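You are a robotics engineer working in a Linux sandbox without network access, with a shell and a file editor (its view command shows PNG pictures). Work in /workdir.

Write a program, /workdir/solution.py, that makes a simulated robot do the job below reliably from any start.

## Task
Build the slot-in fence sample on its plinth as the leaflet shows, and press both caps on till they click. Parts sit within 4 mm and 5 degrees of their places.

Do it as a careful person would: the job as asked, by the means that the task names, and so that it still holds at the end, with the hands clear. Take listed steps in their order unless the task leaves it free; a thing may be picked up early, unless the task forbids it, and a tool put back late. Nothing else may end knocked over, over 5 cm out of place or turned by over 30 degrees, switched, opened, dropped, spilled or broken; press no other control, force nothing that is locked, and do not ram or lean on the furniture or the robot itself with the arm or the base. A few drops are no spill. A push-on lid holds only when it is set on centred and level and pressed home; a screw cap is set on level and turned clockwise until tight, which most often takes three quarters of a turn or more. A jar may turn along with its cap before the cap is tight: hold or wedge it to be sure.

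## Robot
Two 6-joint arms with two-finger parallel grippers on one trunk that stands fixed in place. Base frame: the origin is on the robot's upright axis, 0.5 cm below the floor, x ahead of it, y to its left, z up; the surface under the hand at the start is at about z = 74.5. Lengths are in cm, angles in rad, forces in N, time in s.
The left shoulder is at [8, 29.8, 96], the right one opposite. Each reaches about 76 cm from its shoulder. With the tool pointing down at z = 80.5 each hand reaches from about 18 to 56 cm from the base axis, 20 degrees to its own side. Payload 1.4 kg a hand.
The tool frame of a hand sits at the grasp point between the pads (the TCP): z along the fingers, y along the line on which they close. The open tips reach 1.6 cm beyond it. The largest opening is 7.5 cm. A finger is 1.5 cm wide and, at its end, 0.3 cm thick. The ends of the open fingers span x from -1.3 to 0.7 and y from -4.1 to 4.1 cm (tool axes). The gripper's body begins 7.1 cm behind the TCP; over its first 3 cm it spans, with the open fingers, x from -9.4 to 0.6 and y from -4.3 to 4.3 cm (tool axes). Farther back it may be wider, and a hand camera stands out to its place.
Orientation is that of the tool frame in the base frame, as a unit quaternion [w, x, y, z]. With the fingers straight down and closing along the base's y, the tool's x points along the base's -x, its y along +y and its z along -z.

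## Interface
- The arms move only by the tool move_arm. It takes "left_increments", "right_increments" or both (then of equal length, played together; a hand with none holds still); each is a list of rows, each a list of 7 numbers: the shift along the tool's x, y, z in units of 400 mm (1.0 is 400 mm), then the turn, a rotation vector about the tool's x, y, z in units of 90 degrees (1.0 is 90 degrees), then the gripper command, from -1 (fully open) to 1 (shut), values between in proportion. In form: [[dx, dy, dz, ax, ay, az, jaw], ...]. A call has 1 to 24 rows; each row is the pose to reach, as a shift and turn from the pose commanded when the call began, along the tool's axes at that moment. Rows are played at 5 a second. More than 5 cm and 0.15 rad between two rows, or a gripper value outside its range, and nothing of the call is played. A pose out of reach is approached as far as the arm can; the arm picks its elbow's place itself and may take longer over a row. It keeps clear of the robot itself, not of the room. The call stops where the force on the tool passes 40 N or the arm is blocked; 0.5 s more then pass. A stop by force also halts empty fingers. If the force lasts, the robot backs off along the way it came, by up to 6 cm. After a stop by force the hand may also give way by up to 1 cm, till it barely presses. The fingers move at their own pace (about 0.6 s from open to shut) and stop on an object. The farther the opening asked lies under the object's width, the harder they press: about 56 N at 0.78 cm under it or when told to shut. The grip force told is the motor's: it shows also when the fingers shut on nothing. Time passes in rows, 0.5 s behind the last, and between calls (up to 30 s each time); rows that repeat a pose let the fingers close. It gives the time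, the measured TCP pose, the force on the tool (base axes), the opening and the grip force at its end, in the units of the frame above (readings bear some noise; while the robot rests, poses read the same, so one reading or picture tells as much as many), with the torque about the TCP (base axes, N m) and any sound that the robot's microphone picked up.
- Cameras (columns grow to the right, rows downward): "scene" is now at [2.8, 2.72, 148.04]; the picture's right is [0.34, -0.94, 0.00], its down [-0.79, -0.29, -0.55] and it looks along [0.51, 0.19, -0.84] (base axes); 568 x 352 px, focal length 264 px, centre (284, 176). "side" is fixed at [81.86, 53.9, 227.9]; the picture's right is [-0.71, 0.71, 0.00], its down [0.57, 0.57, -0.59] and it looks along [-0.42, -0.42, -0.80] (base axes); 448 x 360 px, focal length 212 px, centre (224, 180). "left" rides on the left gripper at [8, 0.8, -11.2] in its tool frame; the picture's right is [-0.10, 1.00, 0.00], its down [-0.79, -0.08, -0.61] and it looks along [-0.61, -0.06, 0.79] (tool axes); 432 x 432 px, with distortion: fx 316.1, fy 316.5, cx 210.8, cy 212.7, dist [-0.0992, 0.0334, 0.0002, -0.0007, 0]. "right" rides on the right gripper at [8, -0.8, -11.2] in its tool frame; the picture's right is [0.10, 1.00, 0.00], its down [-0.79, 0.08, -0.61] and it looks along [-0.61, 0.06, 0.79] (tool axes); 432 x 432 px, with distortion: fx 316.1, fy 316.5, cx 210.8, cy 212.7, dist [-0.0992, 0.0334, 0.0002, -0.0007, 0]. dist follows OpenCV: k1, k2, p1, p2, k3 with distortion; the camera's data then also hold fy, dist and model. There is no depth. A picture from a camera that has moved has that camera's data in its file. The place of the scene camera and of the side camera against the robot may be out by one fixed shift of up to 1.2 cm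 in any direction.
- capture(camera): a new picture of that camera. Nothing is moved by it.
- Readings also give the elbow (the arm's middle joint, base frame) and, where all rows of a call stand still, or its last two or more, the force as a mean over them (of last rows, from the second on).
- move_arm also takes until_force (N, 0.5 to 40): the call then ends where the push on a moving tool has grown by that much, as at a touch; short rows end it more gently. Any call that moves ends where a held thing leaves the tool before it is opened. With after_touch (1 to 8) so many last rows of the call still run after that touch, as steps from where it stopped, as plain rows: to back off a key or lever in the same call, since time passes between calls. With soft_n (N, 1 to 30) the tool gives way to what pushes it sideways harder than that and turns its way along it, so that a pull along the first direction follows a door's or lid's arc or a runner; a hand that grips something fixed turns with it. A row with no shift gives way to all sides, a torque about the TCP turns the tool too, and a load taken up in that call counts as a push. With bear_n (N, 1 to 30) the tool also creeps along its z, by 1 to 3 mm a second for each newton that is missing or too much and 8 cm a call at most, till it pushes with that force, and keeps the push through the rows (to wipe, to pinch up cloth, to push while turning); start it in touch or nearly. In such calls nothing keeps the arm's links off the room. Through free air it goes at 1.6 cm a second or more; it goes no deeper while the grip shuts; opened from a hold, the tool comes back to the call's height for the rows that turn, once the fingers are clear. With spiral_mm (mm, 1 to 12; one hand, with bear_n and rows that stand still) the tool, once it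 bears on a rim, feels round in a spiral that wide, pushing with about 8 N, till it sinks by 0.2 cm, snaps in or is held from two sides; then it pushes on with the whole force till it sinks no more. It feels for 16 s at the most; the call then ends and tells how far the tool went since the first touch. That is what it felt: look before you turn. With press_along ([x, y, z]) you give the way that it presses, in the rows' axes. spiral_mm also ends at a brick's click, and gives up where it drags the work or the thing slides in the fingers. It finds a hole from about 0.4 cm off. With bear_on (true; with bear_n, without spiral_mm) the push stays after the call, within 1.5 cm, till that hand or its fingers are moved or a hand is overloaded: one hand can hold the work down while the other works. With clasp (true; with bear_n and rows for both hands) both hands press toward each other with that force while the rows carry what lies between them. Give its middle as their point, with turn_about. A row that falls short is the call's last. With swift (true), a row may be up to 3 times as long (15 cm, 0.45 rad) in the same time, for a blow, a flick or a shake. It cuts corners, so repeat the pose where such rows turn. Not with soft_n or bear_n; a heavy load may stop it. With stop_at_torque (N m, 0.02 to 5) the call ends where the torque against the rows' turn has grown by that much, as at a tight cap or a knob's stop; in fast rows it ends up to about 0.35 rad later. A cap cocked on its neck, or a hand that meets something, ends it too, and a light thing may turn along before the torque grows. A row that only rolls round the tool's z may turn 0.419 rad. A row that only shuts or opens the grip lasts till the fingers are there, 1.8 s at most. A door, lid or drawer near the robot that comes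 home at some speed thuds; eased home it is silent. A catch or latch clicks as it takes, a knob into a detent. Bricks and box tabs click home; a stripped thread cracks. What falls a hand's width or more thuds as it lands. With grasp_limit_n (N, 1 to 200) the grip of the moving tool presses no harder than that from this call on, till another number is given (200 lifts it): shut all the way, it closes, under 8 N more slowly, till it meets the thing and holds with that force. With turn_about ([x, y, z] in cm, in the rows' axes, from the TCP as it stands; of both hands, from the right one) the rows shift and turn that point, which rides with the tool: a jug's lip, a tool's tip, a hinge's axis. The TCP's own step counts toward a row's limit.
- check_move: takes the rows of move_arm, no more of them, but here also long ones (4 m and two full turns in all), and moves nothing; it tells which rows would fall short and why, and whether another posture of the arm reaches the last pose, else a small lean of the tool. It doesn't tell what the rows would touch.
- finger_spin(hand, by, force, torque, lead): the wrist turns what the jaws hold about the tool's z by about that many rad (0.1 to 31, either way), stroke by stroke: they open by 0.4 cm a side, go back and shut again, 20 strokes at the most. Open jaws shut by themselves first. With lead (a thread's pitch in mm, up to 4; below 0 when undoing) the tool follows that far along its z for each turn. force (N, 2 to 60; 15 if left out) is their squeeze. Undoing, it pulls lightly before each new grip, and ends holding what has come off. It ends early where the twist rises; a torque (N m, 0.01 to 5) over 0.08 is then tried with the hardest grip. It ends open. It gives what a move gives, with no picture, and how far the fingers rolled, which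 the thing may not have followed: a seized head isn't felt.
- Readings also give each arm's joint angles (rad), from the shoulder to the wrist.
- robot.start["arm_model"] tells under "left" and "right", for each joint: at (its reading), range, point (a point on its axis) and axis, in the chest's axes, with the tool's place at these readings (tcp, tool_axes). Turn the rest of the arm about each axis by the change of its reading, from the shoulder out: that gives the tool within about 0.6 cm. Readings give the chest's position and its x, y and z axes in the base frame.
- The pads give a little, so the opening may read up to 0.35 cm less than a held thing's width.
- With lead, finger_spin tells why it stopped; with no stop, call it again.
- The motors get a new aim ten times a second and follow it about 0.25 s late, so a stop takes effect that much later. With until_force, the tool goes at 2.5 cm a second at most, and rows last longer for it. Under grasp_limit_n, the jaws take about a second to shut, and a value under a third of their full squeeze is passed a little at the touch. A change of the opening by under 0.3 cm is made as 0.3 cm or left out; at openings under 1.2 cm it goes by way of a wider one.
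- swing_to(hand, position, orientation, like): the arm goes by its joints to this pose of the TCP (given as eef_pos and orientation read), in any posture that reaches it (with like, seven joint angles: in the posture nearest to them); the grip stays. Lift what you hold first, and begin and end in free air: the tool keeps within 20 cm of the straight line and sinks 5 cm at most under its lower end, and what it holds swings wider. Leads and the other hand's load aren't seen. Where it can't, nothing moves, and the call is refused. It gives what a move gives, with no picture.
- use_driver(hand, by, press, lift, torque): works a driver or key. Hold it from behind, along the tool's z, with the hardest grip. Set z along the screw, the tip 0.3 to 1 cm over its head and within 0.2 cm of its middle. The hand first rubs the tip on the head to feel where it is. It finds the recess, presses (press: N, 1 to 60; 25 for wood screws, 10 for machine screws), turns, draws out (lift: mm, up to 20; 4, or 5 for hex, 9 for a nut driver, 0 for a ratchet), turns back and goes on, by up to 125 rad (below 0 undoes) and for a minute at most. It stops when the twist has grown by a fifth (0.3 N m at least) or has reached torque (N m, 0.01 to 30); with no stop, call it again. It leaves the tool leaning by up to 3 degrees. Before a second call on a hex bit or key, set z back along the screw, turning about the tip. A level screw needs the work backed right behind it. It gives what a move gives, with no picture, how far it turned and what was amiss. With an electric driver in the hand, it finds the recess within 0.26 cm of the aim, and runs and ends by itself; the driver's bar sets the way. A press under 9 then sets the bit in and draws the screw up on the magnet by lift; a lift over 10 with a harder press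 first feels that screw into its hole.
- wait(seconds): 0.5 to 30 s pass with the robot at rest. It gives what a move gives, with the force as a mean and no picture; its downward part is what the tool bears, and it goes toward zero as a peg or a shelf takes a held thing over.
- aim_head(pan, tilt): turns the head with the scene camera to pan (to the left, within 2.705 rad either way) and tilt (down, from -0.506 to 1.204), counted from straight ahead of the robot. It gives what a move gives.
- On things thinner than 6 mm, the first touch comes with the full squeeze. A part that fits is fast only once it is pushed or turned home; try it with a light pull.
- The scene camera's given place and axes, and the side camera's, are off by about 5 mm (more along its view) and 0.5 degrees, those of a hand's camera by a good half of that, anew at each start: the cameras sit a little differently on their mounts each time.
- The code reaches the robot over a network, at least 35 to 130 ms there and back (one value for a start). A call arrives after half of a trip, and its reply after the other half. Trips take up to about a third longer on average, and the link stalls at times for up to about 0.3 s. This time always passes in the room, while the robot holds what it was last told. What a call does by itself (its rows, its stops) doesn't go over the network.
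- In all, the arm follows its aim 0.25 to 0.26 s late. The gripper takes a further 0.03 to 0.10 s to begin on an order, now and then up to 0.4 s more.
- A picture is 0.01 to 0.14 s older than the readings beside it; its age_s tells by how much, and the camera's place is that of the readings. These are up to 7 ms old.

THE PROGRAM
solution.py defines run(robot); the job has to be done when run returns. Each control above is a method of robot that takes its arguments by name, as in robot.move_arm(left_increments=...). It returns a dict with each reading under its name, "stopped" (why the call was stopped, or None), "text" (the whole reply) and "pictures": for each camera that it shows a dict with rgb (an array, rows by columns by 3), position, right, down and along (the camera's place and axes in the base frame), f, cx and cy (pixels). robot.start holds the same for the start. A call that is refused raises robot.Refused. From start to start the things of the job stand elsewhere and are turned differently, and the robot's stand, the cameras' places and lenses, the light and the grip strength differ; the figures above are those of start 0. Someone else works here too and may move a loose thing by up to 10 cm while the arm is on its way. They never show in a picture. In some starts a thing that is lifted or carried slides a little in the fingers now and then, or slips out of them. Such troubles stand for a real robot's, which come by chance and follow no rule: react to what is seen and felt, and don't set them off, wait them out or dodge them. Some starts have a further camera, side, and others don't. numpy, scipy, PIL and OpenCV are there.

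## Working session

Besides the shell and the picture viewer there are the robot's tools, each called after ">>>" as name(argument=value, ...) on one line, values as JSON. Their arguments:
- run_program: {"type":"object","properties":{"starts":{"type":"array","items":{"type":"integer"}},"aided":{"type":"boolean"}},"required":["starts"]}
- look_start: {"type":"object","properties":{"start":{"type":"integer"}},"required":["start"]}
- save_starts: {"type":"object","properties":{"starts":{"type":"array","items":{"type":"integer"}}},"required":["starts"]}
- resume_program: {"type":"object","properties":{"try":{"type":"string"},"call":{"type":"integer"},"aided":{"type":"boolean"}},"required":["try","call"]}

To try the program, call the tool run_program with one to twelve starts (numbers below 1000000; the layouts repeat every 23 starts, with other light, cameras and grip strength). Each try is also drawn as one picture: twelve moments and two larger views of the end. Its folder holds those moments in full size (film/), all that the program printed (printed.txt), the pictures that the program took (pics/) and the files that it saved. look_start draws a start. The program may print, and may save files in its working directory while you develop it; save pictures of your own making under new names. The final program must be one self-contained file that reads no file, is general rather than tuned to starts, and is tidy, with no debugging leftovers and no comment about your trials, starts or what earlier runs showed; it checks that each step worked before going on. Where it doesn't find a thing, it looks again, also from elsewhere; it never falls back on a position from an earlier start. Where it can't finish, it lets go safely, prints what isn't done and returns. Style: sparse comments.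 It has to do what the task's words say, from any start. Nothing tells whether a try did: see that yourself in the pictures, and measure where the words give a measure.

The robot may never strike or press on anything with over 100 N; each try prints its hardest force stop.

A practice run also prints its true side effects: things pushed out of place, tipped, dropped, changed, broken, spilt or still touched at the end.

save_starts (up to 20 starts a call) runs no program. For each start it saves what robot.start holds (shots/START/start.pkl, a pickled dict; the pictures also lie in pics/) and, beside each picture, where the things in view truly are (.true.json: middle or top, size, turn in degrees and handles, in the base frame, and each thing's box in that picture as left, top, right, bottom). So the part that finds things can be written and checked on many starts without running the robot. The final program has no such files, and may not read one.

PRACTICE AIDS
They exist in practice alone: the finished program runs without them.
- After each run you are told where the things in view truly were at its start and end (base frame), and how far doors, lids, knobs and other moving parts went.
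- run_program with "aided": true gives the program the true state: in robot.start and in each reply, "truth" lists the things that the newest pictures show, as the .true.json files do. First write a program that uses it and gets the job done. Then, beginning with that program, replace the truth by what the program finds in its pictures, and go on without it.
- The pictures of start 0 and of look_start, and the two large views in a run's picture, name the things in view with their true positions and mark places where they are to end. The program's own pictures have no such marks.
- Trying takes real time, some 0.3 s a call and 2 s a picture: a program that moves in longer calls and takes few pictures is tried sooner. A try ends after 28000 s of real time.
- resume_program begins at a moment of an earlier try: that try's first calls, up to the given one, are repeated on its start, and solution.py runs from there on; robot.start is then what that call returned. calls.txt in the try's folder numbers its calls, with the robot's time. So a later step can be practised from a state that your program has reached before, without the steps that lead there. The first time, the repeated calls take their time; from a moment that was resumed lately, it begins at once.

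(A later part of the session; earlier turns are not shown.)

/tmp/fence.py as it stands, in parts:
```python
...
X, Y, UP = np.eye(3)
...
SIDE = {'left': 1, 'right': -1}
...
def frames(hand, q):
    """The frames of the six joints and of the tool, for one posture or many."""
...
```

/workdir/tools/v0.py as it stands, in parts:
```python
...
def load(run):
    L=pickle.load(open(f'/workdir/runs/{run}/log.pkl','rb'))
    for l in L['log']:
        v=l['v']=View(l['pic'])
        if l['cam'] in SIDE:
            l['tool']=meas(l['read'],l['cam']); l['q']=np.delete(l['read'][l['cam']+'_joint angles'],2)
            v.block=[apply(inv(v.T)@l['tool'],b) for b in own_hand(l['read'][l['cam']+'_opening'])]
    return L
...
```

View /workdir/v/a.png

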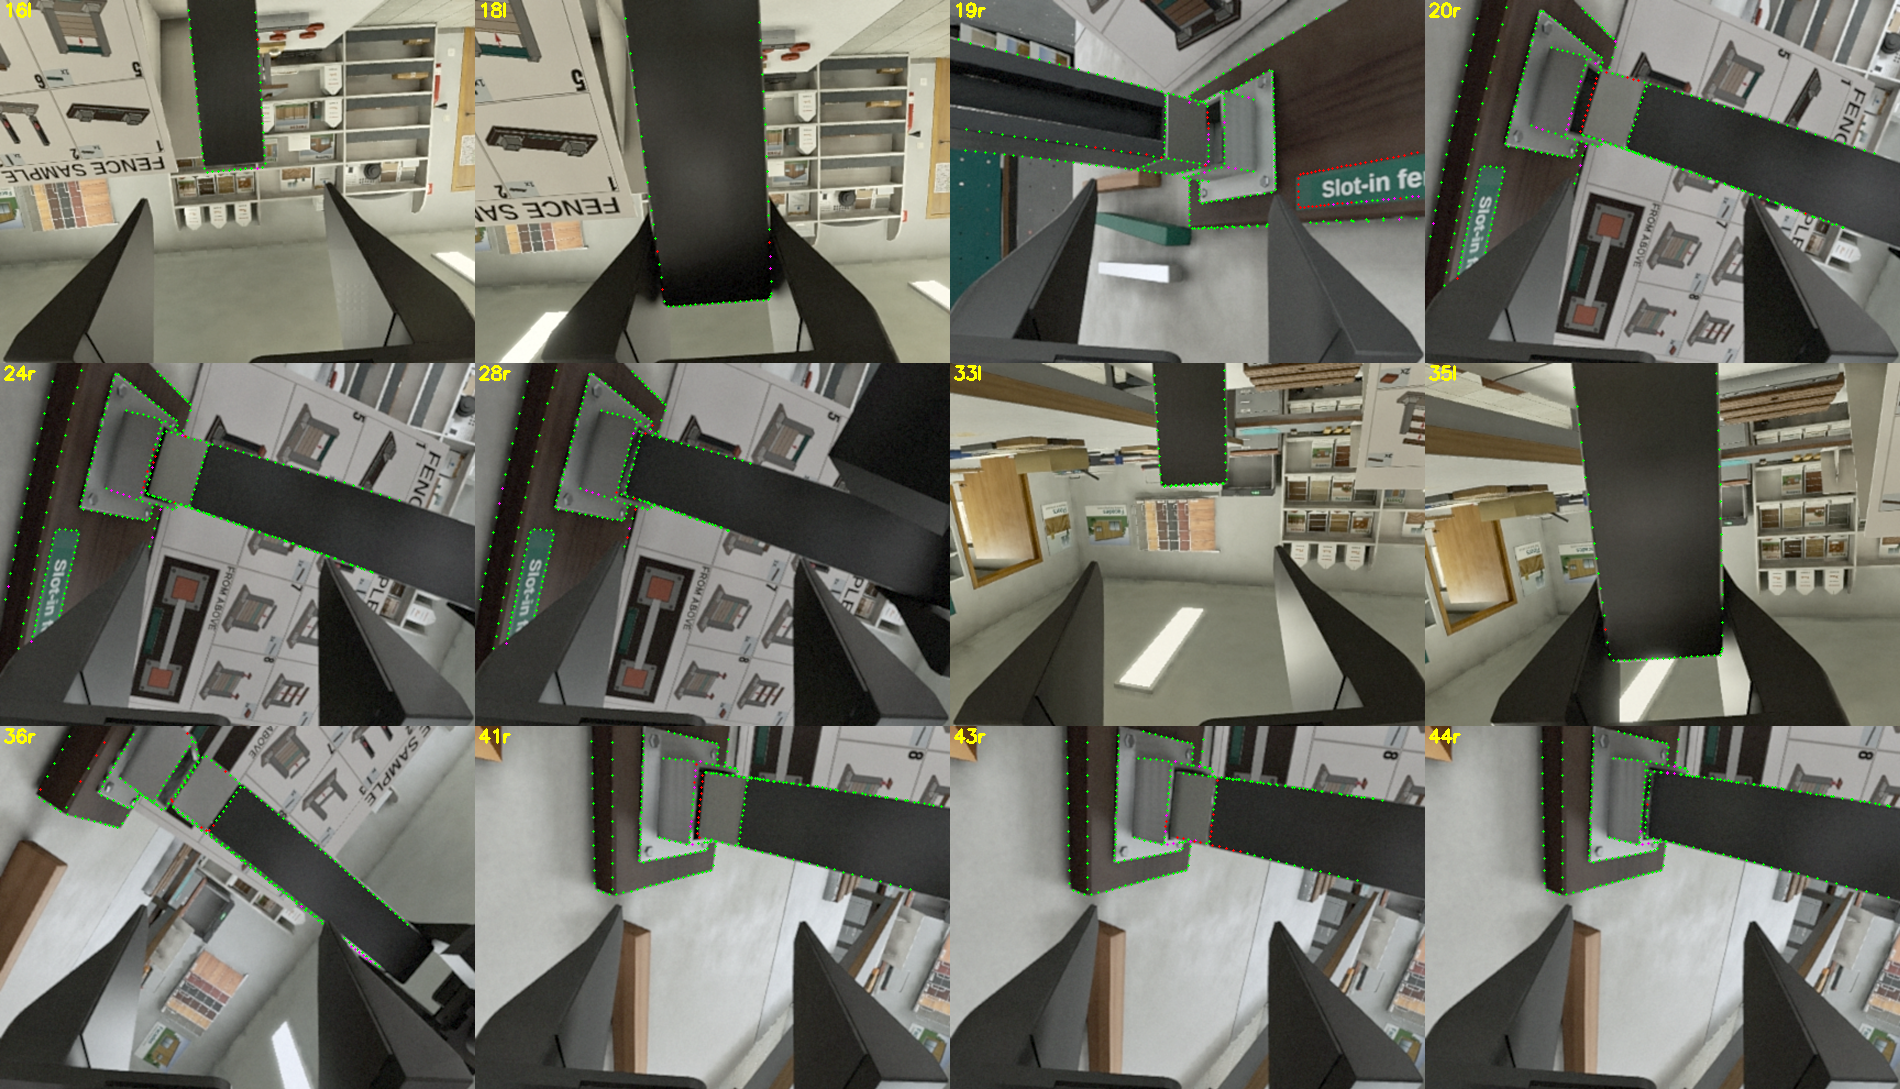

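```bash
cd /workdir/tools; export OMP_NUM_THREADS=1; cat > moves.py <<'E'
from lib import *
M=pickle.load(open(f'/workdir/runs/{sys.argv[1]}/log.pkl','rb'))['moves']; a,b=int(sys.argv[2]),int(sys.argv[3]); hand=sys.argv[4]
f=lambda v:' '.join('%5.0f'%x for x in np.clip(1000*v,-999,9999))
for m in M:
    if a<=m['n']<=b and m['h']==hand:
        F=frames(hand,m['q']); s=SIDE[hand]; axes=[sg*T[:3,k] for T,k,sg in zip(F,(2,1,1,1,0,2),(-s,1,1,1,-s,-s))]
        tau=np.array([ax@np.cross(F[6][:3,3]-T[:3,3],-UP)/100 for ax,T in zip(axes,F)])
        print('%3d r%2d'%(m['n'],len(m['aims'])),'daim',f(m['aims'][-1]-m['a0']),'| dq',f(m['q']-m['q0']),'| lag',f(m['aims'][-1]-m['q']),'| arm',' '.join('%.2f'%t for t in tau[1:]),m['F'],'%.1f'%m['op'])
E
python moves.py 008_start0 40 92 left | cut -c1-200;  python moves.py 008_start0 126 150 left | cut -c1-200
```

```text
 40 r13 daim   704   164   639  -999  -406  -145 | dq   698   146   632  -999  -388  -141 | lag     4     9    11   -12    -8    -6 | arm 0.41 0.43 0.20 0.02 -0.00 [0.4, 0.6, 0.6] 7.5
 42 r 5 daim    70   202  -139  -108    87    43 | dq    68   199  -119   -97    65    29 | lag     6    12    -9   -23    14     8 | arm 0.46 0.42 0.21 0.02 -0.00 [-1.9, 0.2, 0.8] 7.5
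 44 r 2 daim    10    50   -40   -12    15   -16 | dq    11    51   -38   -19    14    -1 | lag     5    11   -11   -16    14    -7 | arm 0.47 0.42 0.21 0.02 -0.00 [-3.9, -1.5, 0.5] 7.5
 45 r 6 daim    34   163  -148   -20    33    29 | dq    35   159  -141   -27    37    10 | lag     4    15   -17    -9    11    12 | arm 0.51 0.42 0.21 0.01 0.00 [-2.2, -1.1, 0.1] 7.5
 46 r 2 daim     3    25   -27    24     2     4 | dq     3    26   -28     4     3     5 | lag     4    14   -16    11     9    10 | arm 0.52 0.42 0.21 0.01 -0.00 [-3.3, -0.6, 1.0] 7.5
 47 r 3 daim     0     0     0     0     0     0 | dq     0     0     0     0     0     4 | lag     4    14   -16    11     9     6 | arm 0.52 0.42 0.21 0.01 -0.00 [-2.0, -1.4, 0.8] 3.9
 48 r 5 daim    -0  -112  -102   190    -0    -0 | dq     2   -66   -91   235     7     0 | lag     2   -33   -27   -34     2     6 | arm 0.51 0.43 0.20 0.02 -0.00 [-0.4, -0.1, -3.9] 3.9
 50 r12 daim   543  -389   319    64   463   173 | dq   539  -397   295    72   447   173 | lag     6   -25    -3   -41    18     7 | arm 0.42 0.45 0.21 -0.01 -0.00 [2.4, 0.7, -2.2] 3.9
 51 r 2 daim     1    50    39   -81     6   -18 | dq     0    18    43   -72     3    -6 | lag     7     8    -6   -50    21    -5 | arm 0.42 0.44 0.21 -0.01 -0.00 [-0.6, 0.3, -0.7] 3.9
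 52 r 3 daim     1   -36   -25    -6     4    16 | dq     7    -2    -3     0    18     7 | lag     1   -27   -28   -56     7     3 | arm 0.42 0.44 0.21 -0.01 -0.00 [0.3, 1.0, -4.2] 3.9
 53 r 2 daim   -12    -3    -4    -6   -28   -14 | dq    -8    -5    -7    -1   -19    -7 | lag    -3   -25   -26   -61    -3    -4 | arm 0.43 0.45 0.21 -0.01 -0.00 [1.2, -0.1, -3.6] 3.9
 54 r 2 daim    -0     0    23    -6    22    11 | dq     0     0     2    -6    10     2 | lag    -3   -25    -4   -61    10     5 | arm 0.43 0.45 0.21 -0.01 -0.00 [1.8, -0.1, -1.4] 3.9
 55 r 2 daim    -0     0   -23    -6   -18    -0 | dq     0     2    -2   -13    -3     2 | lag    -3   -27   -25   -54    -5     3 | arm 0.43 0.45 0.21 -0.01 -0.00 [0.2, 0.1, -2.9] 3.9
 62 r 2 daim    -3    47    -6     2    -2   -10 | dq    -2    22     2    -2     0     0 | lag    -4    -1   -33   -50    -7    -6 | arm 0.43 0.44 0.21 -0.01 -0.00 [-1.6, -1.1, -3.8] 3.9
 63 r 2 daim    -1   -34    -5    -6    -1    -1 | dq    -2    -3    -9     2    -4    -4 | lag    -3   -33   -29   -58    -5    -4 | arm 0.43 0.45 0.21 -0.01 -0.00 [1.0, 0.2, -3.2] 3.9
 64 r 2 daim    10    -6    26    -6    17    12 | dq     5   -12     0    -2     5     4 | lag     2   -26    -3   -62     7     4 | arm 0.43 0.45 0.21 -0.01 -0.00 [2.9, 0.2, -2.2] 3.9
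 65 r 2 daim    -9    34     1    -6   -16   -10 | dq    -3    10     7   -11    -1    -2 | lag    -4    -2    -9   -57    -7    -4 | arm 0.43 0.45 0.21 -0.01 -0.00 [-0.7, -0.1, -0.9] 3.9
 66 r 2 daim    -1   -31   -26    58    -2    -0 | dq    -2    -2    -5    39    -6    -2 | lag    -3   -31   -30   -38    -3    -2 | arm 0.43 0.44 0.21 -0.01 -0.00 [-0.8, 0.5, -6.0] 3.9
 68 r 2 daim    -0    32    30   -70    15    10 | dq    -2     0     5   -51     4     6 | lag    -1     1    -4   -57     8     2 | arm 0.43 0.45 0.21 -0.01 -0.00 [-1.2, 0.8, -2.2] 3.9
 69 r 2 daim     9     1     2    51   -12   -10 | dq     6     2     5    25    -4    -2 | lag     2    -1    -7   -30    -1    -6 | arm 0.43 0.44 0.21 -0.01 -0.00 [-0.5, 0.6, -1.1] 3.9
 70 r 2 daim    -0   -30   -24   -50    12    -1 | dq     0    -2    -3   -21     4    -4 | lag     2   -29   -29   -60     7    -3 | arm 0.43 0.45 0.21 -0.01 -0.00 [0.1, 0.3, -3.5] 3.9
 72 r 2 daim    -0    33    29   -10    -0    10 | dq     0     4     3   -16     0     4 | lag     2    -0    -3   -54     7     3 | arm 0.43 0.45 0.21 -0.01 -0.00 [-1.1, -0.5, -1.8] 3.9
 73 r 2 daim    -0     0     3    46    -0    -0 | dq     0     2     4    31     2     0 | lag     2    -2    -5   -39     5     3 | arm 0.43 0.44 0.21 -0.01 -0.00 [1.0, 0.3, -0.8] 3.9
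 74 r 2 daim    -0   -29     0   -42    -8    -0 | dq     0    -2     0   -17    -4     0 | lag     2   -29    -5   -64     1     3 | arm 0.43 0.44 0.21 -0.01 -0.00 [1.6, -0.9, -2.6] 3.9
 75 r 2 daim    -0     0     0    -6     9    -0 | dq     0     0     0    -5     5     0 | lag     2   -29    -5   -65     5     3 | arm 0.43 0.45 0.21 -0.01 -0.00 [1.6, 0.8, -2.5] 3.9
 76 r 2 daim    -0     0     0    -3    -7    -0 | dq     0     0     0    -4     0     2 | lag     2   -29    -5   -64    -2     1 | arm 0.43 0.45 0.21 -0.01 -0.00 [2.5, 0.3, -2.5] 3.9
 78 r 3 daim     1    38    15   -21    -1    -0 | dq     0     9    10   -17    -3    -2 | lag     3    -0    -0   -68     0     3 | arm 0.43 0.44 0.21 -0.01 -0.00 [-0.1, 0.6, -1.1] 3.9
 80 r 3 daim     0     8    13   -23     8    -0 | dq    -2    10    14   -25     0     2 | lag     5    -2    -1   -66     8     1 | arm 0.43 0.44 0.21 -0.01 -0.00 [-0.6, -0.1, -1.7] 3.9
 82 r 3 daim     0    19    26   -45     0     0 | dq     0    21    26   -47     2     0 | lag     5    -4    -2   -64     6     1 | arm 0.43 0.44 0.21 -0.01 -0.00 [-0.2, -0.5, -1.3] 3.9
 84 r 3 daim    -0    21    24   -45     1     0 | dq     2    17    25   -42     0     0 | lag     3    -0    -2   -67     7     1 | arm 0.43 0.43 0.21 -0.01 -0.00 [-0.1, 0.0, -0.9] 3.9
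 86 r 3 daim    -0    11    12   -23     0     0 | dq    -2     9     8   -19     0     0 | lag     5     2     2   -71     7     1 | arm 0.43 0.43 0.21 -0.01 -0.00 [-2.3, -0.3, 1.7] 3.9
 88 r 3 daim     0     7     7   -14     0     0 | dq     2     0     6   -12     1    -2 | lag     3     9     3   -73     6     3 | arm 0.43 0.43 0.21 -0.01 -0.00 [-2.9, -0.1, 1.5] 3.9
 90 r 3 daim    -0     7     7   -14     0     0 | dq     0     2     7   -16     0    -2 | lag     3    14     3   -71     6     5 | arm 0.43 0.43 0.21 -0.01 -0.00 [-3.6, -0.5, 2.3] 3.9
 92 r 3 daim     0     0     0     0     0     0 | dq     0     3     0   -45     0     0 | lag     3    11     3   -26     6     5 | arm 0.44 0.43 0.22 -0.01 -0.00 [-1.4, -0.2, 1.1] 7.5
128 r 2 daim     1    45    32   -27    14     7 | dq     0     4    12   -42    12     0 | lag     5     5    -4   -40    26    11 | arm 0.51 0.43 0.18 -0.03 -0.00 [-0.8, -0.7, -1.1] 3.9
129 r 2 daim     1   -42     1    51     2     4 | dq     2    -2     5    39    11     3 | lag     4   -35    -8   -27    18    12 | arm 0.50 0.42 0.18 -0.04 -0.00 [2.4, -0.5, -2.5] 3.9
130 r 2 daim   -10    41   -21   -45   -27     1 | dq    -4     3    -3   -25   -11     5 | lag    -2     3   -26   -47     2     8 | arm 0.50 0.42 0.18 -0.03 -0.00 [-2.3, 1.0, -2.4] 3.9
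131 r 2 daim    -0   -40     0    -2    21   -16 | dq    -1    -1    -2    -2     4    -5 | lag    -1   -36   -24   -48    19    -3 | arm 0.50 0.42 0.18 -0.03 -0.00 [1.2, -0.1, -3.2] 3.9
132 r 2 daim    -0    -1    19    -1   -20    -0 | dq     0     0     0    -1    -2    -2 | lag    -1   -37    -5   -48     1    -1 | arm 0.50 0.42 0.18 -0.03 -0.00 [2.0, -1.4, -2.7] 3.9
134 r 2 daim    -2    41    11   -12    -5     0 | dq     0     1    16   -16    -3    -1 | lag    -3     4   -10   -43    -1     0 | arm 0.50 0.42 0.18 -0.03 -0.00 [1.9, -1.3, -1.0] 3.9
135 r 2 daim    -1     0   -21    43    -2     0 | dq    -2     2     0    28    -5     1 | lag    -2     2   -31   -29     2    -1 | arm 0.50 0.42 0.18 -0.04 -0.00 [-2.6, 1.4, -2.6] 3.9
136 r 2 daim    11   -40    -3   -40    20    -0 | dq     5    -3    -9   -12     3     2 | lag     4   -35   -25   -57    20    -3 | arm 0.50 0.42 0.18 -0.03 -0.00 [0.2, -0.1, -4.2] 3.9
137 r 2 daim    -0    40    20    -6    -0    -3 | dq     0     1     5   -13     3    -3 | lag     4     4   -10   -50    17    -2 | arm 0.50 0.42 0.18 -0.03 -0.00 [0.1, -0.3, -2.1] 3.9
139 r 2 daim   -11     2     4    -5   -23     0 | dq    -5     6     0    -3    -6     0 | lag    -3     0    -6   -51     0    -2 | arm 0.51 0.42 0.18 -0.03 -0.00 [-0.7, 0.6, -1.5] 3.9
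140 r 2 daim    -0   -39     3    -1    -1     0 | dq    -2    -6     4    -2    -6    -2 | lag    -1   -33    -7   -50     5    -0 | arm 0.50 0.42 0.18 -0.03 -0.00 [5.0, -3.0, -2.7] 3.9
141 r 2 daim    10    36     0     0    20    13 | dq     5     2     2    -7     7     5 | lag     5     2    -9   -42    18     7 | arm 0.50 0.42 0.18 -0.03 -0.00 [-0.7, 0.3, -1.6] 3.9
142 r 2 daim    -0     0   -19    40   -16   -13 | dq     2     4     0    25    -1    -2 | lag     2    -2   -29   -28     2    -4 | arm 0.50 0.42 0.18 -0.04 -0.00 [-2.4, 2.0, -3.4] 3.9
143 r 2 daim   -10   -34    -2   -39    -1    -1 | dq    -7    -4    -4   -21    -4    -3 | lag    -1   -33   -26   -46     5    -2 | arm 0.51 0.42 0.18 -0.03 -0.00 [0.5, -1.8, -3.6] 3.9
145 r 3 daim    -0    40    34   -17    16    -0 | dq     2     7    14   -21     9     0 | lag    -3     0    -6   -42    12    -2 | arm 0.50 0.42 0.18 -0.03 -0.00 [-0.5, 0.3, -2.8] 3.9
147 r 3 daim    -0     6    13   -19   -15    -0 | dq     0     4     9   -18    -2    -9 | lag    -3     2    -1   -43    -1     7 | arm 0.51 0.42 0.18 -0.03 -0.00 [-0.4, -0.2, 1.0] 3.9
149 r 4 daim    -0    14    24   -38    -1     9 | dq     0     1    14   -28     9     0 | lag    -3    15     9   -53   -10    16 | arm 0.50 0.42 0.18 -0.03 -0.00 [-0.5, 1.0, 2.5] 3.9
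```

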